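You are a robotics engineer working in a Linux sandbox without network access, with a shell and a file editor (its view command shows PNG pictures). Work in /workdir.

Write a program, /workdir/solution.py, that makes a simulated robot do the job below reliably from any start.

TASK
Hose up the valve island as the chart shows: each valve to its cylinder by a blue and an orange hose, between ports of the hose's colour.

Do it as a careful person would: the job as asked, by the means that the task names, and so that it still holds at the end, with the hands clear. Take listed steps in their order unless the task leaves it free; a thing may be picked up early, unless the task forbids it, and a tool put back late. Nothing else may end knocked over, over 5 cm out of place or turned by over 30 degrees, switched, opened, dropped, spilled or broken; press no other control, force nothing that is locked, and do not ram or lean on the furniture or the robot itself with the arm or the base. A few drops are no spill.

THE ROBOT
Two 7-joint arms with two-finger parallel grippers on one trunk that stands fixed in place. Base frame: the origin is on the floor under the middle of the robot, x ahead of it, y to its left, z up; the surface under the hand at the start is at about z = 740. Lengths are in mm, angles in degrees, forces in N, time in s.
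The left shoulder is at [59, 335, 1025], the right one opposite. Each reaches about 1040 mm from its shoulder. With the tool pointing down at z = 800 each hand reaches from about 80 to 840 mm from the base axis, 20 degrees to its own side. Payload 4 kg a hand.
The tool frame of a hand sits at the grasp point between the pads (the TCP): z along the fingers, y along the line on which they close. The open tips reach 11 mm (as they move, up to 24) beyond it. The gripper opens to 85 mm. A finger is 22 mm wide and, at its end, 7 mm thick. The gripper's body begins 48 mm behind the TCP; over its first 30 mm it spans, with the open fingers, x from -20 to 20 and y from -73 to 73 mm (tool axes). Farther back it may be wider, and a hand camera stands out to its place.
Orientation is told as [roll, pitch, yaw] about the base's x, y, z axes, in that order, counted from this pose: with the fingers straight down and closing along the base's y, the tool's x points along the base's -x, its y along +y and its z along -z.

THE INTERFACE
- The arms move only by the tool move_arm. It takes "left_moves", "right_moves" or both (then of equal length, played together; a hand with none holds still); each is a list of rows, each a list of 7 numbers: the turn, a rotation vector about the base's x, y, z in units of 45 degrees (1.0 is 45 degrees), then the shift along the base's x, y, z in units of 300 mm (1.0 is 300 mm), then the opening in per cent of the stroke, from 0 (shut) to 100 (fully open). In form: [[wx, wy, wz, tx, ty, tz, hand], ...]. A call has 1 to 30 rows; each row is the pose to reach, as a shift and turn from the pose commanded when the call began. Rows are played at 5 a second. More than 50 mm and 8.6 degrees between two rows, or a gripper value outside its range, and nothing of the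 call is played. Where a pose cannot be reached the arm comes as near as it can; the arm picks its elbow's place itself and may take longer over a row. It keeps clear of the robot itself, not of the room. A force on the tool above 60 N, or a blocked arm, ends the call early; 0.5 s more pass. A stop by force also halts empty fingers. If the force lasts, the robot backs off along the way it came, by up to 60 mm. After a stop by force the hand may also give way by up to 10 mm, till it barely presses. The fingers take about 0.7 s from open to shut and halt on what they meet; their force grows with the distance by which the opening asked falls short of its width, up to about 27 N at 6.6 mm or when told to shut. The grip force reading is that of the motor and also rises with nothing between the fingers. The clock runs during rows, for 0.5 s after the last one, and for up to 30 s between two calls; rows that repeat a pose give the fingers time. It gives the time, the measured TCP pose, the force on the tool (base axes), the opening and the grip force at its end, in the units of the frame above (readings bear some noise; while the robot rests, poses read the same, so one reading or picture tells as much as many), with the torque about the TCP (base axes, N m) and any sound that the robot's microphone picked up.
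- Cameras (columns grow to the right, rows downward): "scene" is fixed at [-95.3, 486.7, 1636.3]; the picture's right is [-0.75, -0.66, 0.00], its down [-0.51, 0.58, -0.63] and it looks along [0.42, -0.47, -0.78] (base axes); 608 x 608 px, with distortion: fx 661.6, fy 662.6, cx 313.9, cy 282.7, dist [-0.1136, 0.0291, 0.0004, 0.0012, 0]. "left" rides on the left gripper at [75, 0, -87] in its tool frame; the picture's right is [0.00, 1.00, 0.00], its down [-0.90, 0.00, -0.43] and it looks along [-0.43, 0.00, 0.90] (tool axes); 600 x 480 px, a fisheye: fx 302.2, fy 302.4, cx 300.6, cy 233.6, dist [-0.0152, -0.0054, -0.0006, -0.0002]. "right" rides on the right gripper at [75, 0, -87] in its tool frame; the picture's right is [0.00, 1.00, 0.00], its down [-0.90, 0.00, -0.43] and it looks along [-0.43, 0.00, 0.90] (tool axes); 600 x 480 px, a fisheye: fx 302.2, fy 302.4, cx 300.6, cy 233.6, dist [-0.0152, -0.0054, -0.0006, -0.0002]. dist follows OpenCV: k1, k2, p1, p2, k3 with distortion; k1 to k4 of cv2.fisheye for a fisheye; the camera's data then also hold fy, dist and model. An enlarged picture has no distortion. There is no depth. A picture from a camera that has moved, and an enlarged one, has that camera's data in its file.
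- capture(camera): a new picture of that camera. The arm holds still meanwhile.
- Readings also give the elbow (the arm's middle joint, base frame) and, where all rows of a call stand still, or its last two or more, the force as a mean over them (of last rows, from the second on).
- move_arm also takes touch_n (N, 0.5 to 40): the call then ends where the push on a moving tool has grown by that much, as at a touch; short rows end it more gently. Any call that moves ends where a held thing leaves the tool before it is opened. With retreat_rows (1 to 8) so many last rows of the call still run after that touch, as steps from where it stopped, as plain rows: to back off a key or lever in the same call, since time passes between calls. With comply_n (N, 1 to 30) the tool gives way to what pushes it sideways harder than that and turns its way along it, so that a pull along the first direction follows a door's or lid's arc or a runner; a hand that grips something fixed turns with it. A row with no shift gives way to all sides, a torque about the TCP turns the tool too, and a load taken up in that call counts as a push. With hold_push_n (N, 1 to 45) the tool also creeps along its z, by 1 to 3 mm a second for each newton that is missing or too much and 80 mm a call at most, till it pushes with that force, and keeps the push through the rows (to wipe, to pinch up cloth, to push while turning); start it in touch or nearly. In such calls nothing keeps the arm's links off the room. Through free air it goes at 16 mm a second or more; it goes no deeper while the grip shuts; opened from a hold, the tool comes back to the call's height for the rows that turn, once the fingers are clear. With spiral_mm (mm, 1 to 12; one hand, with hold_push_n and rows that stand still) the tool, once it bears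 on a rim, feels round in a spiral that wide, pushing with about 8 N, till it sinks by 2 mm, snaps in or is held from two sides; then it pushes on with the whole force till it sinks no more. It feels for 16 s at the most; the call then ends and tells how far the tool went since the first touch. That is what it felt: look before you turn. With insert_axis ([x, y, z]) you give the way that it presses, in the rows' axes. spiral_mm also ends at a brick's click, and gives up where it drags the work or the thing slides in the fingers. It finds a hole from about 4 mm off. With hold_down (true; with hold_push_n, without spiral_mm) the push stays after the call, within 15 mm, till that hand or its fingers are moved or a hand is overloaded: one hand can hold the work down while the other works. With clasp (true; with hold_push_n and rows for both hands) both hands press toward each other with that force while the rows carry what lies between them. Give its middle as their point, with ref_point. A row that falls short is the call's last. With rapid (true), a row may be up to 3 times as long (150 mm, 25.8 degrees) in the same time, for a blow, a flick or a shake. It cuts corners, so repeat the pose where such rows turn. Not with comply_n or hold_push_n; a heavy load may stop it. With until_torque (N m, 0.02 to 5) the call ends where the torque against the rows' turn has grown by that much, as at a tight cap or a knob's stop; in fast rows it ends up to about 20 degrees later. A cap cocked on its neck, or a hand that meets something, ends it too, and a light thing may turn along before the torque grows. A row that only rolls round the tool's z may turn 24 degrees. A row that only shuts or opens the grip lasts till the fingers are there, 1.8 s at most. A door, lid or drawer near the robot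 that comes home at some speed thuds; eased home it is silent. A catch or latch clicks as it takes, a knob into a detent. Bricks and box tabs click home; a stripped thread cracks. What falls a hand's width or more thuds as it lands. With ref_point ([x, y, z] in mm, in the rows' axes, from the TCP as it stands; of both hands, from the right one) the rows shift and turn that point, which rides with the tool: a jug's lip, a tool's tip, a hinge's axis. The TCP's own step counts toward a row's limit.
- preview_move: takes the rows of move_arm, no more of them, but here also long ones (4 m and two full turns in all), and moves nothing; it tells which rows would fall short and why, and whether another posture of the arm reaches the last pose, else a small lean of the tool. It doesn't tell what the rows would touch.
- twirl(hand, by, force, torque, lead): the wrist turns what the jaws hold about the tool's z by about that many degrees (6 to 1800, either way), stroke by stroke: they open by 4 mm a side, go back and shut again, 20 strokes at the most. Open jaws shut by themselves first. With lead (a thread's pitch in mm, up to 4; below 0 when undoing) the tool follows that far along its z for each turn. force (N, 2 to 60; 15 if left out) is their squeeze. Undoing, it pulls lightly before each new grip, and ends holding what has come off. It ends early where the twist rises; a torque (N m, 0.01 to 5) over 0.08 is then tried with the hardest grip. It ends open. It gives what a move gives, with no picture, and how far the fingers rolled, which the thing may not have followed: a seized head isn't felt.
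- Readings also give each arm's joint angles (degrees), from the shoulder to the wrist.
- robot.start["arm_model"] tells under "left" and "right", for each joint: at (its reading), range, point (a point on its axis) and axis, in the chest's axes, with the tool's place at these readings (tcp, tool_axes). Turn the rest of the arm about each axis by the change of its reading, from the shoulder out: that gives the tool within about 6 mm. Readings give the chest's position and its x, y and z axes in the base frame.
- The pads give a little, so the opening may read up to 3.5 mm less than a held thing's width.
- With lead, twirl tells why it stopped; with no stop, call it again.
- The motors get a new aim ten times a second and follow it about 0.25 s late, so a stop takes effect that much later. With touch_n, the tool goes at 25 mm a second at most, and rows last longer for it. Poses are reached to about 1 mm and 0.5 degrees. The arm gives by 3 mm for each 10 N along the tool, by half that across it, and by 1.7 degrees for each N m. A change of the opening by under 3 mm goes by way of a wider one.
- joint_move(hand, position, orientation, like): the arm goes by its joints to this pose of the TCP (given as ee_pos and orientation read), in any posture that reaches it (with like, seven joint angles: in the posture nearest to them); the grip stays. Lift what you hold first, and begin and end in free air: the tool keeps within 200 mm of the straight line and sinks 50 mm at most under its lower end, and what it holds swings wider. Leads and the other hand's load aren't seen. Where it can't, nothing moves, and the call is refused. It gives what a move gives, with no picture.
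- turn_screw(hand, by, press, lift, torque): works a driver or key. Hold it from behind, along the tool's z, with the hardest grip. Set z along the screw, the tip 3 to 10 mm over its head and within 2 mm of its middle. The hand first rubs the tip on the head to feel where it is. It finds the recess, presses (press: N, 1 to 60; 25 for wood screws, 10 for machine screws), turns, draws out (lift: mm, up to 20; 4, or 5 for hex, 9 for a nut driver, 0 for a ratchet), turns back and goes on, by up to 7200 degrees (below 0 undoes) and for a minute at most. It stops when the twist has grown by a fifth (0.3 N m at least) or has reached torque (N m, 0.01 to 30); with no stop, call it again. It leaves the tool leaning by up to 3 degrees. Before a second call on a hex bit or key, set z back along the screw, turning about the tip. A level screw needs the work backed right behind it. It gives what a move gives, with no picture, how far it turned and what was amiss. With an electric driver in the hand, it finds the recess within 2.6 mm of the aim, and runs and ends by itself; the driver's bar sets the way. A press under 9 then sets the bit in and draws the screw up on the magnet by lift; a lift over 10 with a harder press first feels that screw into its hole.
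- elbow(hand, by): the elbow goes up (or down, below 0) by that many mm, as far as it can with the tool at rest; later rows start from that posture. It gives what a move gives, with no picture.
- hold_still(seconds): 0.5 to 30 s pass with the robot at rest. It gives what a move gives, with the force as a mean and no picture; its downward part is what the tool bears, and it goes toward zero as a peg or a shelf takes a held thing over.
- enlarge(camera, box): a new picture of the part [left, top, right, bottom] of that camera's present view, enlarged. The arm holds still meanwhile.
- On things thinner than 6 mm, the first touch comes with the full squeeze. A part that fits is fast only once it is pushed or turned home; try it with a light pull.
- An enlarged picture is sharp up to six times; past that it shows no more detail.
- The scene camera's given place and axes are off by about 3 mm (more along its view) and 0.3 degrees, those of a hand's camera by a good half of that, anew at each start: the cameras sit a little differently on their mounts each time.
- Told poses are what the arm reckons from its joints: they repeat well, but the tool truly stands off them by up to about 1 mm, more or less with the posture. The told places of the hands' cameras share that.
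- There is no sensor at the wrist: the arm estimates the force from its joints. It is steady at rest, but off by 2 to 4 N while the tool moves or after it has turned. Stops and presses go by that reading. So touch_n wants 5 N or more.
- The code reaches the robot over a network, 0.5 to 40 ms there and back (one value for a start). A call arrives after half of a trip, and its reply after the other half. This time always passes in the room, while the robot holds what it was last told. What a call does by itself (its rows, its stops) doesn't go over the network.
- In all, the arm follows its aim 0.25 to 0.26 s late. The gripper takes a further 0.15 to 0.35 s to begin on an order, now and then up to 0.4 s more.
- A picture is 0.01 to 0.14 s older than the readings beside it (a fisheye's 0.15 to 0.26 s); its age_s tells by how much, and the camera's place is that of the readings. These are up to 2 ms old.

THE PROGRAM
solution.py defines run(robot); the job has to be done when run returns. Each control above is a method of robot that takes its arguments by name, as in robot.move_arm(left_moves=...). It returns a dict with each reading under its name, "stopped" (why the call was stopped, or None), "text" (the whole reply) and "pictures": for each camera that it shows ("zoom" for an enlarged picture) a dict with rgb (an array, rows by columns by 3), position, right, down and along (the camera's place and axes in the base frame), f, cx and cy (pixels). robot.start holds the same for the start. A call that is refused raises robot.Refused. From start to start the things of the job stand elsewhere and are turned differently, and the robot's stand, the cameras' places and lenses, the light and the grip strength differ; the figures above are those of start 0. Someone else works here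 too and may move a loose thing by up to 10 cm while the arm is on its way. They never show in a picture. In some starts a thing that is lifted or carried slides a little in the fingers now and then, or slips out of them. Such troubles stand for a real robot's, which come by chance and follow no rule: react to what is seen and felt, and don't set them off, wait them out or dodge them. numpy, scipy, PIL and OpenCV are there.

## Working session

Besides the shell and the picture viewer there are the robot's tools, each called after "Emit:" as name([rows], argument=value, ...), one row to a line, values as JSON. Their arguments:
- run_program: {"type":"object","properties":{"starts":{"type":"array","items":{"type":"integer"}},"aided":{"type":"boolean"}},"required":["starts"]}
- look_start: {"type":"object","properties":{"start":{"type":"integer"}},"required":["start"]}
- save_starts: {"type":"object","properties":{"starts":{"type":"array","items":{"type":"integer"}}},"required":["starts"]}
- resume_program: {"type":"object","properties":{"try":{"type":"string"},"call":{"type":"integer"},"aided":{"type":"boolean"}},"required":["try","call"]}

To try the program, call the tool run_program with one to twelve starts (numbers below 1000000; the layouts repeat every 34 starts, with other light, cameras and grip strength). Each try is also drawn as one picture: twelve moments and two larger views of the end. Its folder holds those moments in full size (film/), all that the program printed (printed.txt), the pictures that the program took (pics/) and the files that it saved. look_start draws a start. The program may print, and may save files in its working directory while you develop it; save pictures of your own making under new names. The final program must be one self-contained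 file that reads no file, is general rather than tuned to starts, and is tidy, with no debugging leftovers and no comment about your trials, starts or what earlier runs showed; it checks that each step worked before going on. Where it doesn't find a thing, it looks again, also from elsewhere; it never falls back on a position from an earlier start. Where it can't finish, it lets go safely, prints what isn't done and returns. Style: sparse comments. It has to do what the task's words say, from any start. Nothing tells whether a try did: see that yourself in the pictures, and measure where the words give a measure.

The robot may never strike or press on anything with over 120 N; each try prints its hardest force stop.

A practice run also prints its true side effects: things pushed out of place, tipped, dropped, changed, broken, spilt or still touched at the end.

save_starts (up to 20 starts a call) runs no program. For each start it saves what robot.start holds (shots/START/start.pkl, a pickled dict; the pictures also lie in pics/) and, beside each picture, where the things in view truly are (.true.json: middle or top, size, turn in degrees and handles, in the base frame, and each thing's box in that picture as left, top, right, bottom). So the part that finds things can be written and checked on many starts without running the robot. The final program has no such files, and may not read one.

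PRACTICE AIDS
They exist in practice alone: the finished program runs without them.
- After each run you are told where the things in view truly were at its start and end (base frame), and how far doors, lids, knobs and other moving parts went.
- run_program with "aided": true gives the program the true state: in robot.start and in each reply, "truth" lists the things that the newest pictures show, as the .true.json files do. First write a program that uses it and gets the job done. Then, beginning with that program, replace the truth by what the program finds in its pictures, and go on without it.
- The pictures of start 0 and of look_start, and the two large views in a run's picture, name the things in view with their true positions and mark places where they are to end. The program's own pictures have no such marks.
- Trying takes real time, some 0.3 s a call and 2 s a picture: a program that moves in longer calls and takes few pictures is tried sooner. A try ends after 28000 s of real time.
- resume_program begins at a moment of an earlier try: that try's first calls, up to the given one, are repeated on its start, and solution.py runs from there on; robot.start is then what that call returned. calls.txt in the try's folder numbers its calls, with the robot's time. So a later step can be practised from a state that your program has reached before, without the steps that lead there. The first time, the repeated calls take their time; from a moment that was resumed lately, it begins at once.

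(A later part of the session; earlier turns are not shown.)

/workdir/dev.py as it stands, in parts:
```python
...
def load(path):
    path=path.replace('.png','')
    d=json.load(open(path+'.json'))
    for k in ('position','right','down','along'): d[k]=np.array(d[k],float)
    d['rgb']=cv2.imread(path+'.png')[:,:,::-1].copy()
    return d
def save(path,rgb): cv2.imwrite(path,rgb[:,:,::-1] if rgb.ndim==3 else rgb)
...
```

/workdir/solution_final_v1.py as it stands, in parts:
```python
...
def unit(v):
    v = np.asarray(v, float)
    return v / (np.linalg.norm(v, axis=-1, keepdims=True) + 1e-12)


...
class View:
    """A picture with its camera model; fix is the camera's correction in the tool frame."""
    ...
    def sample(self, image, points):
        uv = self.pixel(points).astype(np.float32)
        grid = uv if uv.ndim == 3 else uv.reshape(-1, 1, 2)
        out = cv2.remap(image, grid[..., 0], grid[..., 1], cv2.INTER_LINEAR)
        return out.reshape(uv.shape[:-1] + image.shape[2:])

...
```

Emit:
run_program(starts=[172,173,175,177,178,179,180,185,188,189,191,192])

```text
start 172: the program ran to its end; ended at 1053 s after 505 calls; force stops 0; side effects: none; picture: runs/023_start172/film.png
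truly, at the start (base frame, mm): blue air hose middle [426.0, 158.0, 743.0]; blue hose plug middle [398.0, -25.0, 747.0], turned -7.0 degrees; blue hose plug middle [442.0, 342.0, 747.0], turned -7.0 degrees; blue air hose middle [454.0, 50.0, 743.0]; blue hose plug middle [458.0, -135.0, 747.0], turned 3.0 degrees; blue hose plug middle [449.0, 235.0, 747.0], turned -3.0 degrees; blue air hose middle [557.0, 101.0, 743.0]; blue hose plug middle [544.0, -83.0, 747.0], turned -2.0 degrees; blue hose plug middle [559.0, 285.0, 747.0], turned -2.0 degrees; orange air hose middle [403.0, -372.0, 743.0]; orange hose plug middle [421.0, -188.0, 747.0], turned -7.0 degrees; orange hose plug middle [374.0, -554.0, 747.0], turned -7.0 degrees; orange air hose middle [552.0, -428.0, 745.0]; orange hose plug middle [466.0, -265.0, 747.0], turned 20.0 degrees; orange hose plug middle [666.0, -571.0, 747.0], turned 52.0 degrees; orange air hose middle [530.0, -364.0, 743.0]
truly, at the end (base frame, mm): blue air hose middle [688.0, -71.0, 869.0]; blue hose plug middle [660.0, -188.0, 797.0], turned -90.0 degrees; blue hose plug middle [661.0, 36.0, 797.0], turned 96.0 degrees; blue air hose middle [703.0, -192.0, 866.0]; blue hose plug middle [660.0, -290.0, 797.0], turned -89.0 degrees; blue hose plug middle [660.0, -111.0, 797.0], turned 90.0 degrees; blue air hose middle [696.0, -265.0, 859.0]; blue hose plug middle [660.0, -150.0, 797.0], turned -115.0 degrees; blue hose plug middle [660.0, -385.0, 797.0], turned 140.0 degrees; orange air hose middle [652.0, -265.0, 863.0]; orange hose plug middle [620.0, -150.0, 797.0], turned 66.0 degrees; orange hose plug middle [620.0, -385.0, 797.0], turned -64.0 degrees; orange air hose middle [634.0, -212.0, 885.0]; orange hose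 plug middle [620.0, -290.0, 797.0], turned 125.0 degrees; orange hose plug middle [620.0, -112.0, 797.0], turned 159.0 degrees; orange air hose middle [641.0, -83.0, 874.0]

start 173: the program ran to its end; ended at 1098 s after 523 calls; force stops 0; side effects: none; picture: runs/023_start173/film.png
truly, at the start (base frame, mm): blue air hose middle [354.0, 196.0, 743.0]; blue hose plug middle [348.0, 12.0, 747.0], turned 0.0 degrees; blue hose plug middle [349.0, 381.0, 747.0], turned 0.0 degrees; blue air hose middle [417.0, 174.0, 743.0]; blue hose plug middle [418.0, -10.0, 747.0], turned 2.0 degrees; blue hose plug middle [404.0, 358.0, 747.0], turned 2.0 degrees; blue air hose middle [475.0, 227.0, 743.0]; blue hose plug middle [491.0, 43.0, 747.0], turned 7.0 degrees; blue hose plug middle [448.0, 410.0, 747.0], turned 7.0 degrees; orange air hose middle [386.0, -374.0, 743.0]; orange hose plug middle [350.0, -193.0, 747.0], turned 9.0 degrees; orange hose plug middle [410.0, -557.0, 747.0], turned 9.0 degrees; orange air hose middle [422.0, -311.0, 743.0]; orange hose plug middle [406.0, -127.0, 747.0], turned 3.0 degrees; orange hose plug middle [427.0, -496.0, 747.0], turned 3.0 degrees; orange air hose middle [481.0, -247.0, 743.0]
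truly, at the end (base frame, mm): blue air hose middle [636.0, 17.0, 872.0]; blue hose plug middle [610.0, -88.0, 797.0], turned -76.0 degrees; blue hose plug middle [610.0, 135.0, 797.0], turned 61.0 degrees; blue air hose middle [638.0, -176.0, 860.0]; blue hose plug middle [610.0, -285.0, 797.0], turned -115.0 degrees; blue hose plug middle [610.0, -50.0, 797.0], turned 56.0 degrees; blue air hose middle [652.0, -90.0, 865.0]; blue hose plug middle [610.0, -190.0, 797.0], turned -89.0 degrees; blue hose plug middle [610.0, -12.0, 797.0], turned 91.0 degrees; orange air hose middle [588.0, 15.0, 874.0]; orange hose plug middle [570.0, -88.0, 797.0], turned 90.0 degrees; orange hose plug middle [570.0, 135.0, 798.0], turned -117.0 degrees; orange air hose middle [607.0, -164.0, 859.0]; orange hose plug middle [570.0, -50.0, 797.0], turned 32.0 degrees; orange hose plug middle [570.0, -285.0, 798.0], turned -31.0 degrees; orange air hose middle [601.0, -108.0, 878.0]

start 175: the program ran to its end; ended at 1163 s after 568 calls; force stops 0; side effects: none; picture: runs/023_start175/film.png
truly, at the start (base frame, mm): blue air hose middle [359.0, 215.0, 743.0]; blue hose plug middle [361.0, 31.0, 747.0], turned 3.0 degrees; blue hose plug middle [345.0, 400.0, 747.0], turned 2.0 degrees; blue air hose middle [430.0, 159.0, 743.0]; blue hose plug middle [430.0, -25.0, 747.0], turned 2.0 degrees; blue hose plug middle [419.0, 344.0, 747.0], turned 2.0 degrees; blue air hose middle [505.0, 176.0, 743.0]; blue hose plug middle [477.0, -7.0, 747.0], turned -7.0 degrees; blue hose plug middle [530.0, 359.0, 747.0], turned -8.0 degrees; orange air hose middle [354.0, -198.0, 743.0]; orange hose plug middle [318.0, -17.0, 747.0], turned 9.0 degrees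; orange hose plug middle [379.0, -381.0, 747.0], turned 9.0 degrees; orange air hose middle [413.0, -326.0, 743.0]; orange hose plug middle [425.0, -141.0, 747.0], turned -5.0 degrees; orange hose plug middle [390.0, -509.0, 747.0], turned -5.0 degrees; orange air hose middle [504.0, -296.0, 743.0]
truly, at the end (base frame, mm): blue air hose middle [633.0, 17.0, 873.0]; blue hose plug middle [610.0, -88.0, 797.0], turned -89.0 degrees; blue hose plug middle [610.0, 135.0, 797.0], turned 67.0 degrees; blue air hose middle [638.0, -92.0, 879.0]; blue hose plug middle [610.0, -190.0, 797.0], turned -90.0 degrees; blue hose plug middle [610.0, -12.0, 797.0], turned 90.0 degrees; blue air hose middle [634.0, -160.0, 867.0]; blue hose plug middle [610.0, -50.0, 797.0], turned -90.0 degrees; blue hose plug middle [610.0, -285.0, 797.0], turned 140.0 degrees; orange air hose middle [604.0, -92.0, 875.0]; orange hose plug middle [571.0, -12.0, 797.0], turned 90.0 degrees; orange hose plug middle [570.0, -190.0, 797.0], turned -90.0 degrees; orange air hose middle [592.0, 15.0, 874.0]; orange hose plug middle [570.0, 135.0, 798.0], turned 36.0 degrees; orange hose plug middle [570.0, -88.0, 797.0], turned -90.0 degrees; orange air hose middle [600.0, -161.0, 864.0]

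start 177: the program ran to its end; ended at 1261 s after 598 calls; force stops 0; side effects: none; picture: runs/023_start177/film.png
truly, at the start (base frame, mm): blue air hose middle [331.0, 252.0, 743.0]; blue hose plug middle [319.0, 68.0, 747.0], turned -2.0 degrees; blue hose plug middle [331.0, 436.0, 747.0], turned -2.0 degrees; blue air hose middle [271.0, 58.0, 743.0]; blue hose plug middle [263.0, -127.0, 747.0], turned 0.0 degrees; blue hose plug middle [267.0, 242.0, 747.0], turned -1.0 degrees; blue air hose middle [431.0, 163.0, 743.0]; blue hose plug middle [394.0, -18.0, 747.0], turned -10.0 degrees; blue hose plug middle [457.0, 346.0, 747.0], turned -10.0 degrees; orange air hose middle [434.0, -340.0, 743.0]; orange hose plug middle [390.0, -161.0, 747.0], turned 12.0 degrees; orange hose plug middle [467.0, -522.0, 747.0], turned 12.0 degrees; orange air hose middle [331.0, -288.0, 743.0]; orange hose plug middle [319.0, -104.0, 747.0], turned 2.0 degrees; orange hose plug middle [332.0, -473.0, 747.0], turned 2.0 degrees; orange air hose middle [371.0, -229.0, 743.0]
truly, at the end (base frame, mm): blue air hose middle [579.0, 16.0, 873.0]; blue hose plug middle [561.0, -88.0, 797.0], turned -90.0 degrees; blue hose plug middle [560.0, 135.0, 797.0], turned 65.0 degrees; blue air hose middle [586.0, -93.0, 880.0]; blue hose plug middle [560.0, -190.0, 797.0], turned -59.0 degrees; blue hose plug middle [560.0, -12.0, 797.0], turned 88.0 degrees; blue air hose middle [582.0, -158.0, 868.0]; blue hose plug middle [560.0, -50.0, 796.0], turned -90.0 degrees; blue hose plug middle [560.0, -285.0, 798.0], turned 141.0 degrees; orange air hose middle [551.0, -112.0, 876.0]; orange hose plug middle [520.0, -12.0, 797.0], turned 64.0 degrees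; orange hose plug middle [521.0, -190.0, 797.0], turned -143.0 degrees; orange air hose middle [548.0, 18.0, 869.0]; orange hose plug middle [520.0, 135.0, 797.0], turned 65.0 degrees; orange hose plug middle [521.0, -88.0, 797.0], turned -90.0 degrees; orange air hose middle [556.0, -170.0, 858.0]

start 178: the program ran to its end; ended at 1117 s after 507 calls; force stops 0; side effects: none; picture: runs/023_start178/film.png
truly, at the start (base frame, mm): blue air hose middle [360.0, 236.0, 743.0]; blue hose plug middle [339.0, 53.0, 747.0], turned -5.0 degrees; blue hose plug middle [369.0, 421.0, 747.0], turned -5.0 degrees; blue air hose middle [425.0, 242.0, 743.0]; blue hose plug middle [428.0, 57.0, 747.0], turned 3.0 degrees; blue hose plug middle [411.0, 426.0, 747.0], turned 3.0 degrees; blue air hose middle [494.0, 232.0, 743.0]; blue hose plug middle [477.0, 48.0, 747.0], turned -4.0 degrees; blue hose plug middle [501.0, 416.0, 747.0], turned -4.0 degrees; orange air hose middle [399.0, -153.0, 744.0]; orange hose plug middle [381.0, 31.0, 747.0], turned 2.0 degrees; orange hose plug middle [446.0, -329.0, 747.0], turned 30.0 degrees; orange air hose middle [397.0, -248.0, 743.0]; orange hose plug middle [420.0, -65.0, 747.0], turned -9.0 degrees; orange hose plug middle [363.0, -429.0, 747.0], turned -8.0 degrees; orange air hose middle [505.0, -232.0, 743.0]
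truly, at the end (base frame, mm): blue air hose middle [629.0, 78.0, 876.0]; blue hose plug middle [610.0, -38.0, 797.0], turned -65.0 degrees; blue hose plug middle [610.0, 185.0, 797.0], turned 60.0 degrees; blue air hose middle [632.0, -102.0, 863.0]; blue hose plug middle [610.0, 0.0, 797.0], turned -90.0 degrees; blue hose plug middle [610.0, -234.0, 798.0], turned 139.0 degrees; blue air hose middle [650.0, -60.0, 865.0]; blue hose plug middle [610.0, -140.0, 797.0], turned -66.0 degrees; blue hose plug middle [610.0, 38.0, 797.0], turned 90.0 degrees; orange air hose middle [600.0, -112.0, 864.0]; orange hose plug middle [570.0, 0.0, 797.0], turned 90.0 degrees; orange hose plug middle [570.0, -235.0, 797.0], turned -88.0 degrees; orange air hose middle [600.0, -38.0, 877.0]; orange hose plug middle [570.0, 38.0, 797.0], turned 122.0 degrees; orange hose plug middle [570.0, -140.0, 797.0], turned -49.0 degrees; orange air hose middle [594.0, 70.0, 873.0]

start 179: the program ran to its end; ended at 1333 s after 637 calls; force stops 0; side effects: none; picture: runs/023_start179/film.png
truly, at the start (base frame, mm): blue air hose middle [395.0, 212.0, 743.0]; blue hose plug middle [367.0, 30.0, 747.0], turned -7.0 degrees; blue hose plug middle [412.0, 396.0, 747.0], turned -7.0 degrees; blue air hose middle [475.0, 113.0, 743.0]; blue hose plug middle [424.0, -64.0, 747.0], turned -15.0 degrees; blue hose plug middle [516.0, 293.0, 747.0], turned -15.0 degrees; blue air hose middle [407.0, 131.0, 743.0]; blue hose plug middle [375.0, -51.0, 747.0], turned -8.0 degrees; blue hose plug middle [427.0, 314.0, 747.0], turned -8.0 degrees; orange air hose middle [329.0, -287.0, 743.0]; orange hose plug middle [316.0, -102.0, 747.0], turned 2.0 degrees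; orange hose plug middle [330.0, -471.0, 747.0], turned 2.0 degrees; orange air hose middle [379.0, -313.0, 743.0]; orange hose plug middle [367.0, -129.0, 747.0], turned 2.0 degrees; orange hose plug middle [380.0, -497.0, 747.0], turned 2.0 degrees; orange air hose middle [484.0, -207.0, 743.0]
truly, at the end (base frame, mm): blue air hose middle [652.0, -142.0, 869.0]; blue hose plug middle [610.0, -240.0, 797.0], turned -70.0 degrees; blue hose plug middle [611.0, -62.0, 797.0], turned 98.0 degrees; blue air hose middle [641.0, -213.0, 863.0]; blue hose plug middle [610.0, -100.0, 797.0], turned -116.0 degrees; blue hose plug middle [610.0, -335.0, 797.0], turned 168.0 degrees; blue air hose middle [644.0, -21.0, 857.0]; blue hose plug middle [610.0, 85.0, 797.0], turned -45.0 degrees; blue hose plug middle [610.0, -138.0, 797.0], turned 150.0 degrees; orange air hose middle [590.0, -21.0, 875.0]; orange hose plug middle [570.0, 85.0, 797.0], turned 73.0 degrees; orange hose plug middle [570.0, -138.0, 797.0], turned -65.0 degrees; orange air hose middle [600.0, -161.0, 876.0]; orange hose plug middle [570.0, -62.0, 797.0], turned 65.0 degrees; orange hose plug middle [570.0, -240.0, 797.0], turned -115.0 degrees; orange air hose middle [597.0, -215.0, 868.0]

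start 180: the program ran to its end; ended at 1400 s after 618 calls; force stops 0; side effects: none; picture: runs/023_start180/film.png
truly, at the start (base frame, mm): blue air hose middle [297.0, 104.0, 743.0]; blue hose plug middle [286.0, -80.0, 747.0], turned -6.0 degrees; blue hose plug middle [294.0, 289.0, 747.0], turned -1.0 degrees; blue air hose middle [280.0, -4.0, 743.0]; blue hose plug middle [263.0, -188.0, 747.0], turned -3.0 degrees; blue hose plug middle [286.0, 181.0, 747.0], turned -4.0 degrees; blue air hose middle [437.0, 146.0, 743.0]; blue hose plug middle [437.0, -39.0, 747.0], turned 2.0 degrees; blue hose plug middle [425.0, 330.0, 747.0], turned 2.0 degrees; orange air hose middle [365.0, -451.0, 745.0]; orange hose plug middle [391.0, -273.0, 747.0], turned 2.0 degrees; orange hose plug middle [295.0, -620.0, 747.0], turned -21.0 degrees; orange air hose middle [354.0, -437.0, 743.0]; orange hose plug middle [343.0, -253.0, 747.0], turned 1.0 degrees; orange hose plug middle [355.0, -622.0, 747.0], turned 2.0 degrees; orange air hose middle [382.0, -362.0, 743.0]
truly, at the end (base frame, mm): blue air hose middle [583.0, -215.0, 878.0]; blue hose plug middle [560.0, -290.0, 797.0], turned -153.0 degrees; blue hose plug middle [560.0, -112.0, 797.0], turned 65.0 degrees; blue air hose middle [582.0, -85.0, 872.0]; blue hose plug middle [560.0, -188.0, 797.0], turned -90.0 degrees; blue hose plug middle [560.0, 35.0, 797.0], turned 64.0 degrees; blue air hose middle [577.0, -264.0, 873.0]; blue hose plug middle [560.0, -150.0, 797.0], turned -115.0 degrees; blue hose plug middle [560.0, -385.0, 797.0], turned 137.0 degrees; orange air hose middle [546.0, -190.0, 878.0]; orange hose plug middle [520.0, -112.0, 797.0], turned 9.0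 degrees; orange hose plug middle [520.0, -290.0, 797.0], turned 32.0 degrees; orange air hose middle [547.0, -265.0, 868.0]; orange hose plug middle [520.0, -150.0, 797.0], turned 35.0 degrees; orange hose plug middle [520.0, -385.0, 797.0], turned -40.0 degrees; orange air hose middle [528.0, -83.0, 877.0]

start 185: the program ran to its end; ended at 1073 s after 498 calls; force stops 0; side effects: none; picture: runs/023_start185/film.png
truly, at the start (base frame, mm): blue air hose middle [300.0, 245.0, 743.0]; blue hose plug middle [312.0, 61.0, 747.0], turned 6.0 degrees; blue hose plug middle [276.0, 428.0, 747.0], turned 6.0 degrees; blue air hose middle [356.0, 239.0, 743.0]; blue hose plug middle [345.0, 55.0, 747.0], turned -2.0 degrees; blue hose plug middle [356.0, 424.0, 747.0], turned -2.0 degrees; blue air hose middle [414.0, 269.0, 743.0]; blue hose plug middle [414.0, 85.0, 747.0], turned 2.0 degrees; blue hose plug middle [403.0, 453.0, 747.0], turned 2.0 degrees; orange air hose middle [330.0, -309.0, 743.0]; orange hose plug middle [286.0, -130.0, 747.0], turned 12.0 degrees; orange hose plug middle [364.0, -490.0, 747.0], turned 12.0 degrees; orange air hose middle [409.0, -233.0, 743.0]; orange hose plug middle [357.0, -56.0, 747.0], turned 15.0 degrees; orange hose plug middle [451.0, -413.0, 747.0], turned 15.0 degrees; orange air hose middle [455.0, -269.0, 743.0]
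truly, at the end (base frame, mm): blue air hose middle [581.0, 66.0, 873.0]; blue hose plug middle [560.0, -38.0, 797.0], turned -87.0 degrees; blue hose plug middle [560.0, 185.0, 797.0], turned 64.0 degrees; blue air hose middle [584.0, -125.0, 866.0]; blue hose plug middle [560.0, -235.0, 797.0], turned -113.0 degrees; blue hose plug middle [560.0, 0.0, 797.0], turned 64.0 degrees; blue air hose middle [588.0, -41.0, 879.0]; blue hose plug middle [560.0, -140.0, 797.0], turned -66.0 degrees; blue hose plug middle [559.0, 38.0, 797.0], turned 93.0 degrees; orange air hose middle [541.0, 81.0, 873.0]; orange hose plug middle [520.0, 185.0, 797.0], turned 115.0 degrees; orange hose plug middle [520.0, -38.0, 797.0], turned -64.0 degrees; orange air hose middle [546.0, -122.0, 867.0]; orange hose plug middle [520.0, 0.0, 797.0], turned 64.0 degrees; orange hose plug middle [520.0, -235.0, 797.0], turned -87.0 degrees; orange air hose middle [548.0, -60.0, 879.0]

start 188: the program ran to its end; ended at 1067 s after 499 calls; force stops 0; side effects: none; picture: runs/023_start188/film.png
truly, at the start (base frame, mm): blue air hose middle [420.0, 107.0, 743.0]; blue hose plug middle [420.0, -78.0, 747.0], turned 2.0 degrees; blue hose plug middle [409.0, 291.0, 747.0], turned 2.0 degrees; blue air hose middle [576.0, 55.0, 744.0]; blue hose plug middle [518.0, -119.0, 747.0], turned -11.0 degrees; blue hose plug middle [626.0, 232.0, 747.0], turned -17.0 degrees; blue air hose middle [562.0, 62.0, 743.0]; blue hose plug middle [581.0, -120.0, 747.0], turned -3.0 degrees; blue hose plug middle [531.0, 244.0, 747.0], turned 4.0 degrees; orange air hose middle [554.0, -485.0, 743.0]; orange hose plug middle [542.0, -300.0, 747.0], turned 2.0 degrees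; orange hose plug middle [555.0, -669.0, 747.0], turned 2.0 degrees; orange air hose middle [513.0, -385.0, 743.0]; orange hose plug middle [491.0, -202.0, 747.0], turned 5.0 degrees; orange hose plug middle [524.0, -570.0, 747.0], turned 5.0 degrees; orange air hose middle [582.0, -367.0, 743.0]
truly, at the end (base frame, mm): blue air hose middle [734.0, -189.0, 881.0]; blue hose plug middle [710.0, -112.0, 797.0], turned -88.0 degrees; blue hose plug middle [710.0, -290.0, 797.0], turned 116.0 degrees; blue air hose middle [731.0, -255.0, 865.0]; blue hose plug middle [710.0, -149.0, 797.0], turned -38.0 degrees; blue hose plug middle [710.0, -384.0, 798.0], turned 141.0 degrees; blue air hose middle [723.0, -74.0, 878.0]; blue hose plug middle [710.0, 35.0, 797.0], turned -115.0 degrees; blue hose plug middle [710.0, -188.0, 797.0], turned 112.0 degrees; orange air hose middle [693.0, -209.0, 882.0]; orange hose plug middle [670.0, -290.0, 797.0], turned 103.0 degrees; orange hose plug middle [670.0, -112.0, 797.0], turned -115.0 degrees; orange air hose middle [697.0, -261.0, 866.0]; orange hose plug middle [670.0, -150.0, 798.0], turned 90.0 degrees; orange hose plug middle [670.0, -385.0, 797.0], turned -40.0 degrees; orange air hose middle [687.0, -68.0, 874.0]

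start 189: the program ran to its end; ended at 1250 s after 580 calls; force stops 0; side effects: none; picture: runs/023_start189/film.png
truly, at the start (base frame, mm): blue air hose middle [427.0, 291.0, 743.0]; blue hose plug middle [438.0, 107.0, 747.0], turned 5.0 degrees; blue hose plug middle [404.0, 475.0, 747.0], turned 5.0 degrees; blue air hose middle [382.0, 202.0, 743.0]; blue hose plug middle [403.0, 19.0, 747.0], turned 8.0 degrees; blue hose plug middle [350.0, 384.0, 747.0], turned 8.0 degrees; blue air hose middle [507.0, 190.0, 743.0]; blue hose plug middle [468.0, 9.0, 747.0], turned -11.0 degrees; blue hose plug middle [535.0, 372.0, 747.0], turned -11.0 degrees; orange air hose middle [329.0, -268.0, 743.0]; orange hose plug middle [331.0, -83.0, 747.0], turned -3.0 degrees; orange hose plug middle [315.0, -452.0, 747.0], turned -3.0 degrees; orange air hose middle [431.0, -335.0, 743.0]; orange hose plug middle [420.0, -151.0, 747.0], turned 2.0 degrees; orange hose plug middle [431.0, -520.0, 747.0], turned 2.0 degrees; orange air hose middle [491.0, -303.0, 743.0]
truly, at the end (base frame, mm): blue air hose middle [634.0, 30.0, 873.0]; blue hose plug middle [610.0, -88.0, 798.0], turned -64.0 degrees; blue hose plug middle [610.0, 135.0, 796.0], turned 90.0 degrees; blue air hose middle [652.0, -92.0, 867.0]; blue hose plug middle [610.0, -190.0, 797.0], turned -90.0 degrees; blue hose plug middle [610.0, -12.0, 797.0], turned 89.0 degrees; blue air hose middle [643.0, -160.0, 858.0]; blue hose plug middle [610.0, -50.0, 797.0], turned -90.0 degrees; blue hose plug middle [610.0, -285.0, 797.0], turned 141.0 degrees; orange air hose middle [607.0, -93.0, 872.0]; orange hose plug middle [570.0, -12.0, 797.0], turned 91.0 degrees;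 orange hose plug middle [570.0, -190.0, 797.0], turned -88.0 degrees; orange air hose middle [601.0, -161.0, 862.0]; orange hose plug middle [570.0, -50.0, 797.0], turned 88.0 degrees; orange hose plug middle [570.0, -285.0, 797.0], turned -40.0 degrees; orange air hose middle [600.0, 18.0, 868.0]

start 191: the program ran to its end; ended at 1077 s after 502 calls; force stops 0; side effects: none; picture: runs/023_start191/film.png
truly, at the start (base frame, mm): blue air hose middle [434.0, 149.0, 743.0]; blue hose plug middle [440.0, -36.0, 747.0], turned 3.0 degrees; blue hose plug middle [418.0, 332.0, 747.0], turned 3.0 degrees; blue air hose middle [478.0, 95.0, 743.0]; blue hose plug middle [475.0, -89.0, 747.0], turned 1.0 degrees; blue hose plug middle [469.0, 280.0, 747.0], turned 1.0 degrees; blue air hose middle [554.0, 54.0, 743.0]; blue hose plug middle [521.0, -128.0, 747.0], turned -9.0 degrees; blue hose plug middle [575.0, 237.0, 747.0], turned -9.0 degrees; orange air hose middle [406.0, -451.0, 743.0]; orange hose plug middle [387.0, -267.0, 747.0], turned 4.0 degrees; orange hose plug middle [414.0, -635.0, 747.0], turned 4.0 degrees; orange air hose middle [528.0, -458.0, 744.0]; orange hose plug middle [435.0, -301.0, 747.0], turned 37.0 degrees; orange hose plug middle [583.0, -633.0, 747.0], turned 15.0 degrees; orange air hose middle [476.0, -273.0, 743.0]
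truly, at the end (base frame, mm): blue air hose middle [683.0, -260.0, 869.0]; blue hose plug middle [660.0, -150.0, 797.0], turned -90.0 degrees; blue hose plug middle [660.0, -385.0, 797.0], turned 140.0 degrees; blue air hose middle [677.0, -69.0, 874.0]; blue hose plug middle [660.0, -188.0, 797.0], turned -90.0 degrees; blue hose plug middle [660.0, 35.0, 797.0], turned 90.0 degrees; blue air hose middle [684.0, -215.0, 879.0]; blue hose plug middle [660.0, -290.0, 797.0], turned -115.0 degrees; blue hose plug middle [660.0, -112.0, 797.0], turned 61.0 degrees; orange air hose middle [643.0, -82.0, 873.0]; orange hose plug middle [620.0, -188.0, 797.0], turned 89.0 degrees; orange hose plug middle [620.0, 35.0, 797.0], turned -115.0 degrees; orange air hose middle [655.0, -192.0, 876.0]; orange hose plug middle [620.0, -112.0, 797.0], turned 65.0 degrees; orange hose plug middle [620.0, -290.0, 797.0], turned -40.0 degrees; orange air hose middle [650.0, -266.0, 866.0]

start 192: the program ran to its end; ended at 1066 s after 494 calls; force stops 0; side effects: none; picture: runs/023_start192/film.png
truly, at the start (base frame, mm): blue air hose middle [400.0, 31.0, 743.0]; blue hose plug middle [381.0, -152.0, 747.0], turned -4.0 degrees; blue hose plug middle [408.0, 216.0, 747.0], turned -4.0 degrees; blue air hose middle [455.0, 42.0, 743.0]; blue hose plug middle [440.0, -142.0, 747.0], turned -3.0 degrees; blue hose plug middle [459.0, 226.0, 747.0], turned -3.0 degrees; blue air hose middle [541.0, 20.0, 743.0]; blue hose plug middle [515.0, -162.0, 747.0], turned -6.0 degrees; blue hose plug middle [556.0, 204.0, 747.0], turned -6.0 degrees; orange air hose middle [388.0, -441.0, 743.0]; orange hose plug middle [390.0, -257.0, 747.0], turned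 -2.0 degrees; orange hose plug middle [375.0, -625.0, 747.0], turned -2.0 degrees; orange air hose middle [480.0, -454.0, 743.0]; orange hose plug middle [479.0, -269.0, 747.0], turned -1.0 degrees; orange hose plug middle [470.0, -638.0, 747.0], turned -1.0 degrees; orange air hose middle [542.0, -419.0, 743.0]
truly, at the end (base frame, mm): blue air hose middle [690.0, -320.0, 865.0]; blue hose plug middle [660.0, -435.0, 797.0], turned -66.0 degrees; blue hose plug middle [660.0, -200.0, 797.0], turned 39.0 degrees; blue air hose middle [679.0, -239.0, 883.0]; blue hose plug middle [660.0, -162.0, 797.0], turned -116.0 degrees; blue hose plug middle [660.0, -340.0, 797.0], turned 147.0 degrees; blue air hose middle [673.0, -121.0, 876.0]; blue hose plug middle [660.0, -238.0, 797.0], turned -89.0 degrees; blue hose plug middle [660.0, -15.0, 797.0], turned 88.0 degrees; orange air hose middle [656.0, -244.0, 875.0]; orange hose plug middle [620.0, -162.0, 797.0], turned 66.0 degrees; orange hose plug middle [620.0, -340.0, 797.0], turned -65.0 degrees; orange air hose middle [651.0, -316.0, 865.0]; orange hose plug middle [620.0, -200.0, 797.0], turned 64.0 degrees; orange hose plug middle [620.0, -435.0, 797.0], turned -65.0 degrees; orange air hose middle [633.0, -133.0, 876.0]
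```

```bash
cd /workdir; for d in runs/023_*/; do echo "$d $(wc -c < $d/printed.txt) $(cat $d/printed.txt | head -3)"; done; ls runs/023_start172 runs/023_start172/film; ls runs/023_start172/pics | tail -12; tail -22 runs/023_start172/calls.txt; python3 -c "
from PIL import Image
import glob
for f in sorted(glob.glob('runs/023_start172/film/*'))+['runs/023_start172/film.png']: print(f, Image.open(f).size)"
```

```text
runs/023_start172/ 0 
runs/023_start173/ 0 
runs/023_start175/ 0 
runs/023_start177/ 0 
runs/023_start178/ 0 
runs/023_start179/ 0 
runs/023_start180/ 0 
runs/023_start185/ 0 
runs/023_start188/ 0 
runs/023_start189/ 0 
runs/023_start191/ 0 
runs/023_start192/ 0 
runs/023_start172:
calls.txt
film
film.png
pics
printed.txt
solution.py

runs/023_start172/film:
00_0s.png
01_34s.png
02_73s.png
03_106s.png
04_161s.png
05_238s.png
06_301s.png
07_429s.png
08_552s.png
09_710s.png
10_970s.png
11_1053s.png
528_zoom.json
528_zoom.png
532_zoom.json
532_zoom.png
546_zoom.json
546_zoom.png
548_zoom.json
548_zoom.png
551_zoom.json
551_zoom.png
553_zoom.json
553_zoom.png
484 1021.1 s enlarge
485 1022.7 s move_arm
486 1024.7 s move_arm
487 1025.8 s move_arm
488 1026.9 s move_arm
489 1028.0 s move_arm
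490 1029.1 s move_arm
491 1030.2 s move_arm
492 1031.4 s move_arm
493 1033.3 s move_arm
494 1035.0 s move_arm
495 1037.2 s move_arm
496 1039.8 s move_arm
497 1039.8 s enlarge
498 1043.3 s move_arm
499 1043.3 s enlarge
500 1046.7 s joint_move
501 1049.1 s move_arm
502 1049.2 s enlarge
503 1050.9 s move_arm
504 1050.9 s enlarge
505 1053.3 s joint_move
runs/023_start172/film/00_0s.png (640, 400)
runs/023_start172/film/01_34s.png (640, 400)
runs/023_start172/film/02_73s.png (640, 400)
runs/023_start172/film/03_106s.png (640, 400)
runs/023_start172/film/04_161s.png (640, 400)
runs/023_start172/film/05_238s.png (640, 400)
runs/023_start172/film/06_301s.png (640, 400)
runs/023_start172/film/07_429s.png (640, 400)
runs/023_start172/film/08_552s.png (640, 400)
runs/023_start172/film/09_710s.png (640, 400)
runs/023_start172/film/10_970s.png (640, 400)
runs/023_start172/film/11_1053s.png (640, 400)
runs/023_start172/film.png (1280, 1000)
```

View /workdir/runs/023_start172/film.png

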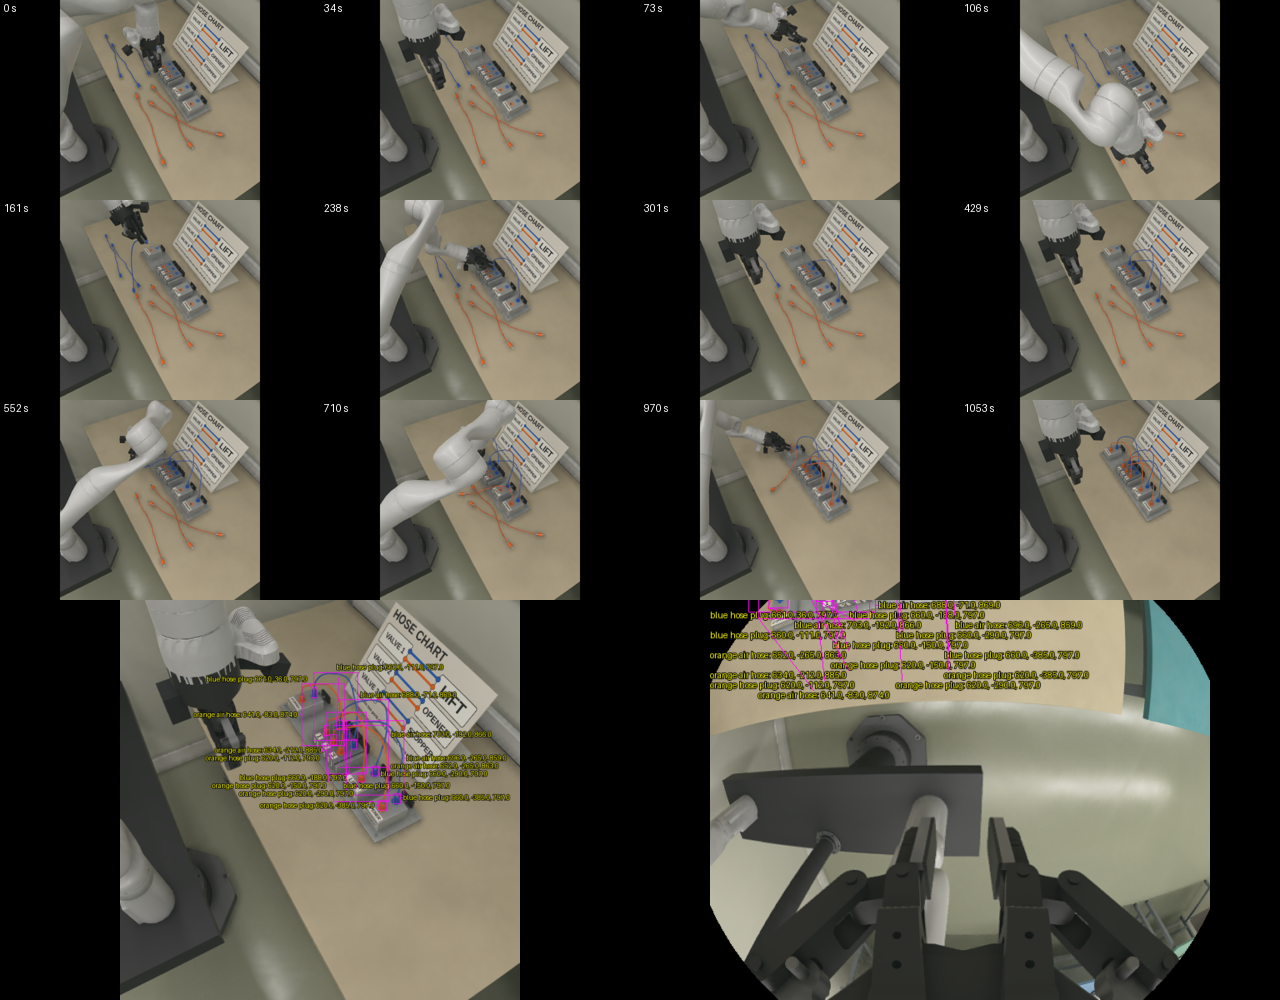

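```bash
cd /workdir; cat runs/023_start172/pics/553_zoom.json | head -c 900; echo; cat > endcheck.py <<'E'
import sys, glob, json, numpy as np, cv2
from PIL import Image, ImageDraw
import solution_final_v1 as S
run = sys.argv[1]
V2 = eval(sys.argv[2])   # start -> (x, y) of valve 2's orange port, from the run's truth
U = [185, 38, 0, -38, -140, -235]
rows = []
for s, (x, y) in V2.items():
    files = sorted(glob.glob(f'runs/{run}_start{s}/pics/*_zoom.png'), key=lambda f: int(f.split('/')[-1].split('_')[0]))[-4:]
    views = []
    for f in files:
        j = json.load(open(f[:-4] + '.json')); j['rgb'] = np.array(Image.open(f).convert('RGB')); views.append(S.View(j))
    out = []
    for k, u in enumerate(U):
        c = np.array([x, y + u, 797.0]); pair = views[:2] if k < 3 else views[2:]
        v = min(pair, key=lambda v: v.origin[0])
        sight = S.unit(c - v.origin); right = S.unit(np.cross(sight, S.UP)); down = np.cross(sight, right)
        t = np.arange(-24, 24, 0.3)
        out.append(v.sample(v.rgb, c + t[:, None] * right + t[:, None, None] * down))
    im = Image.fromarray(np.hstack(out)); ImageDraw.Draw(im).text((2, 2), str(s), fill=(255, 255, 0)); rows.append(np.array(im))
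h = (len(rows) + 1) // 2
Image.fromarray(np.hstack([np.vstack(rows[:h]), np.vstack(rows[h:] + rows[:2 * h - len(rows)])])).save('tmp/end.png')
E
python3 endcheck.py 023 "{172:(620,-150),173:(570,-50),175:(570,-50),177:(520,-50),178:(570,0),179:(570,-100),180:(520,-150),185:(520,0),188:(670,-150),189:(570,-50),191:(620,-150),192:(620,-200)}"
```

```text
{"position": [658.0, -290.2, 1139.6], "right": [0.0032, -1.0, -0.0059], "down": [-0.9321, -0.0051, 0.3623], "along": [-0.3623, 0.0044, -0.932], "f": 501.7, "cx": 300.1, "cy": 535.2, "age_s": 0.224}
```

View /workdir/tmp/end.png

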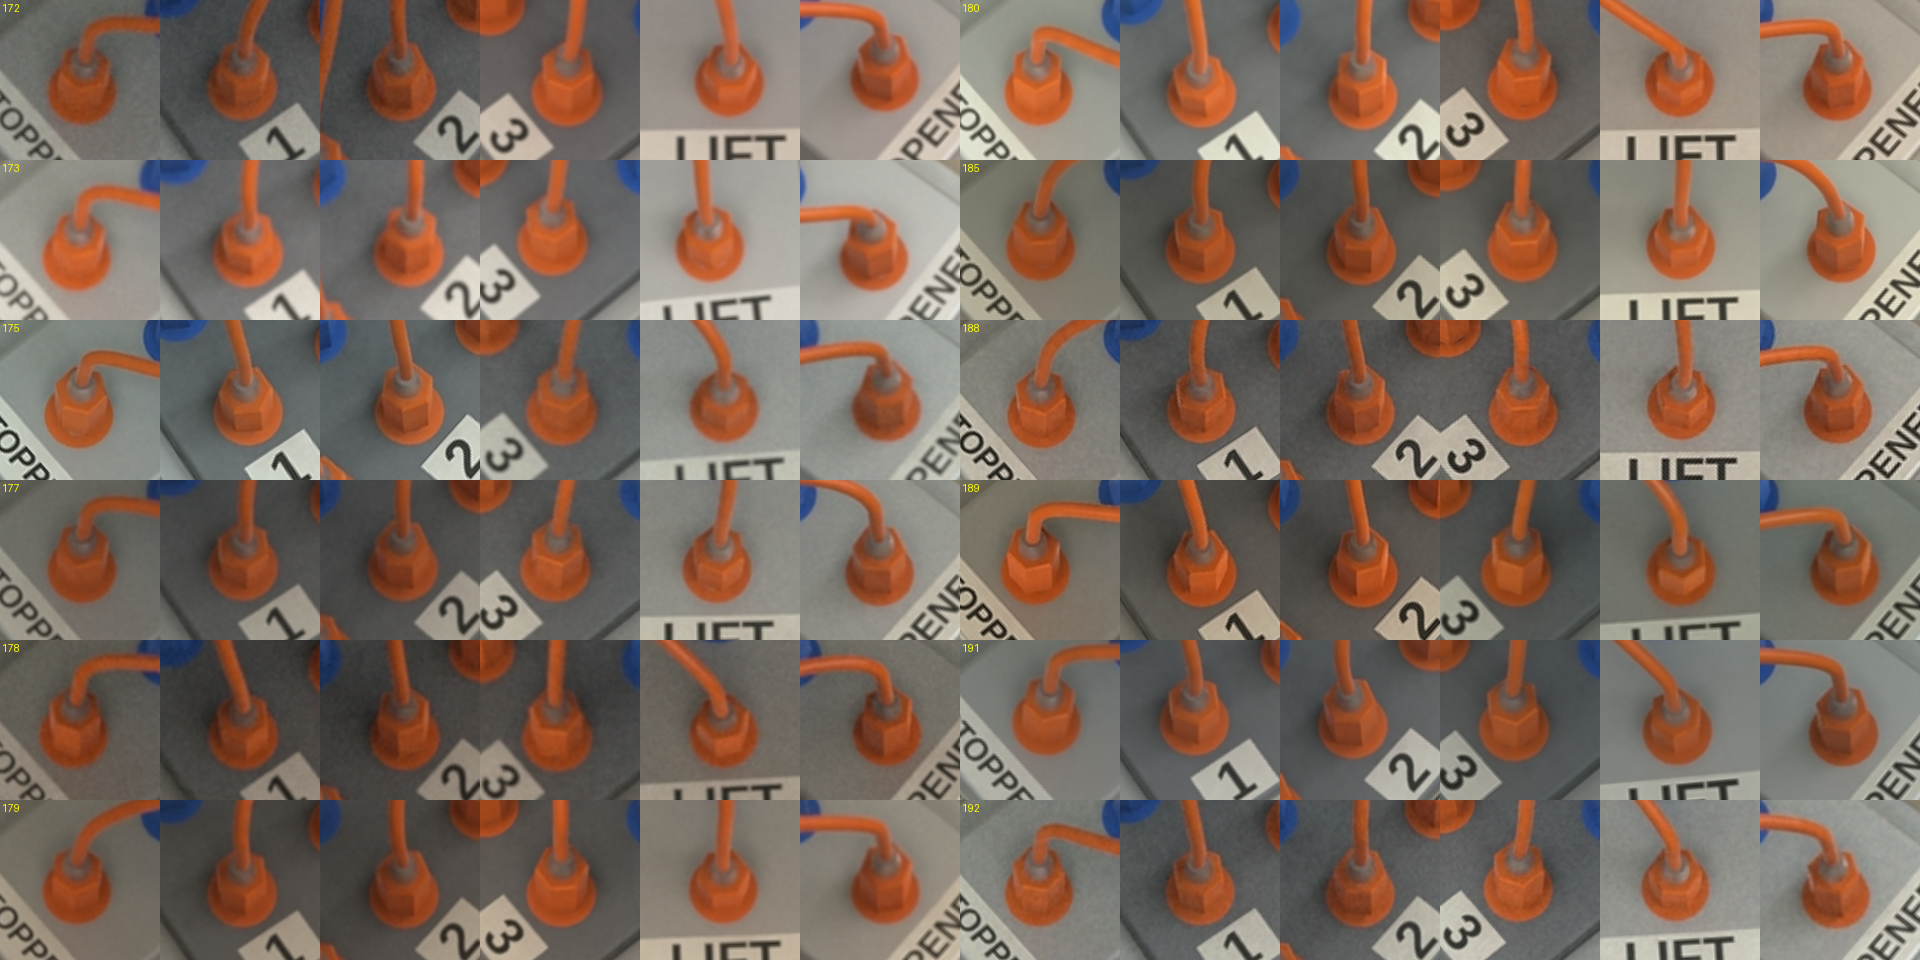

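```bash
cd /workdir; cat > seq.py <<'E'
import sys, glob, json, re
run = sys.argv[1]
for d in sorted(glob.glob(f'runs/{run}_start*')):
    calls = [l.split() for l in open(d + '/calls.txt')]
    code = ''.join({'move_arm': 'm', 'joint_move': 'J', 'enlarge': 'E', 'capture': 'C', 'preview_move': 'P'}.get(c[3], '?') for c in calls)
    at = [i for i, c in enumerate(code) if c == 'P']
    print(d[-3:], len(at), 'grasps')
    for a, b in zip(at, at[1:] + [len(code)]):
        seg = code[a:b]
        short = re.sub(r'm+', lambda m: str(len(m.group())), seg)
        m = re.match(r'P5E(\d+)E(\d+)', short)
        normal = m and int(m.group(1)) <= 10 and 8 <= int(m.group(2)) <= 16
        if not normal: print('   call', calls[a][0], calls[a][1], 's', short[:60])
E
python3 seq.py 023; echo; python3 seq.py 022 | head -70
```

```text
172 12 grasps
173 12 grasps
   call 440 943.5 s P5E8E27E1EJJ1E1E
175 13 grasps
   call 92 214.1 s P13E1EJ1E1E
   call 246 526.1 s P5E8E28E1EJJ1E1E
   call 522 1092.4 s P5E3E26E1EJ1E1EJ
177 14 grasps
   call 58 150.4 s P12J1E1E1E1EJ1E1E1E1EJ1E1E
   call 215 485.0 s P5E3E26J1E1E1E1EJ1E1E1E1EJJ1E1E
   call 276 605.0 s P5E4E1E1E1EJ1E1E1E1EJ1E1E
178 12 grasps
179 13 grasps
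   call 357 773.1 s P5E3E26J1E1E1E1E1E1EJ1E1E
   call 555 1187.7 s P5E7E27E1EJJ1E1E
180 14 grasps
   call 58 147.2 s P5E8E24E1EJ1E1E
   call 406 933.4 s P12J1E1EJ1E1E
   call 534 1224.4 s P5E8E26E1EJJ1E1E
185 12 grasps
188 12 grasps
189 13 grasps
191 12 grasps
192 12 grasps

136 12 grasps
137 13 grasps
   call 262 532.0 s P13E1EJJ1E1E
140 12 grasps
142 13 grasps
147 13 grasps
   call 201 421.4 s P13E1EJ1E1E
   call 529 1149.9 s P5E3E28E1E1E1EJ
148 12 grasps
149 12 grasps
150 14 grasps
   call 58 154.2 s P12J1E1E1E1EJ1E1E1E1EJJ1E1E
   call 366 793.0 s P5E3E28J1E1E1E1EJ1E1E
   call 465 995.6 s P13E1EJJ1E1E
   call 488 1036.6 s P5E3E26J1E1E1E1E2E1E
152 12 grasps
153 15 grasps
   call 58 131.7 s P5E3J1E1E1E1EJ1E1E1E1EJ1E1E
   call 220 457.1 s P13E1E2E1E
   call 403 830.4 s P13E1EJJ1E1E
156 12 grasps
162 13 grasps
   call 172 410.0 s P5E3E27JE1E1E1EJ1E1E1E1EJJ1E1E
   call 344 763.7 s P13E1EJ1E1E
   call 401 898.1 s P5E8E29J1E1EJ1E1E
```

```bash
cd /workdir; sed -n 268,296p runs/023_start177/calls.txt | tr '\n' ';'; echo; cat > callpics.py <<'E'
import sys, glob, json, numpy as np
from PIL import Image, ImageDraw
# python3 callpics.py run start first last
run, s, a, b = sys.argv[1], sys.argv[2], int(sys.argv[3]), int(sys.argv[4])
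d = f'runs/{run}_start{s}'
calls = [l.split() for l in open(d + '/calls.txt')]
files = sorted(glob.glob(d + '/pics/*_zoom.png'), key=lambda f: int(f.split('/')[-1].split('_')[0]))
zooms = [c for c in calls if c[3] == 'enlarge']
print(len(files), len(zooms))
ims = []
for c, f in zip(zooms, files):
    if a <= int(c[0]) <= b:
        im = Image.open(f).convert('RGB').resize((380, 380)); j = json.load(open(f[:-4] + '.json'))
        ImageDraw.Draw(im).text((3, 3), f"{s}:{c[0]} {c[1]}s {j['position']}", fill=(255, 255, 0)); ims.append(np.array(im))
ims += [ims[0] * 0] * (-len(ims) % 5)
Image.fromarray(np.vstack([np.hstack(ims[i:i + 5]) for i in range(0, len(ims), 5)])).save(sys.argv[5])
E
python3 callpics.py 023 177 270 322 tmp/a.png; python3 - <<'E'
import re
calls=[l.split() for l in open('/workdir/runs/023_start189/calls.txt')]
code=''.join({'move_arm':'m','joint_move':'J','enlarge':'E','capture':'C','preview_move':'P'}.get(c[3],'?') for c in calls)
at=[i for i,c in enumerate(code) if c=='P']
for a,b in zip(at,at[1:]+[len(code)]): print(calls[a][:2], re.sub('m+',lambda m:str(len(m.group())),code[a:b]))
E
```

```text
268 575.5 s move_arm;269 575.5 s enlarge;270 596.8 s joint_move;271 601.6 s joint_move;272 603.2 s move_arm;273 603.2 s enlarge;274 604.6 s move_arm;275 604.6 s enlarge;276 605.0 s preview_move;277 606.9 s move_arm;278 608.4 s move_arm;279 610.3 s move_arm;280 611.9 s move_arm;281 613.2 s move_arm;282 613.3 s enlarge;283 614.0 s move_arm;284 615.8 s move_arm;285 618.0 s move_arm;286 620.6 s move_arm;287 620.6 s enlarge;288 622.3 s move_arm;289 622.4 s enlarge;290 625.3 s move_arm;291 625.3 s enlarge;292 627.0 s move_arm;293 627.0 s enlarge;294 631.5 s joint_move;295 633.8 s move_arm;296 633.8 s enlarge;
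126 126
['58', '146.8'] P5E7E12E1EJ1E1E
['93', '223.7'] P5E3E10J1E1E1E1EJ1E1E1E1EJJ1E1E
['138', '319.6'] P5E8E12E1EJJ1E1E
['175', '395.4'] P5E3E10J1E1E1E1EJ1E1E1E1EJJ1E1E
['220', '491.1'] P5E8E11E1EJJ1E1E
['256', '565.3'] P5E3E12E1E1E1EJ1E1E
['291', '651.5'] P5E7E12E1EJ1E1E
['326', '725.1'] P5E3E12E1E1E1EJ1E1E
['361', '797.6'] P5E8E12E1E1E1EJ17E1E1E1E1E1E1E1EJJ1E1E
['435', '960.9'] P5E8E13E1EJJ1E1E
['473', '1036.9'] P5E3E12E1E1E1EJ1E1E
['508', '1112.3'] P5E8E15E1EJJ1E1E
['548', '1196.6'] P5E3E13E1EJ1E1EJ
```

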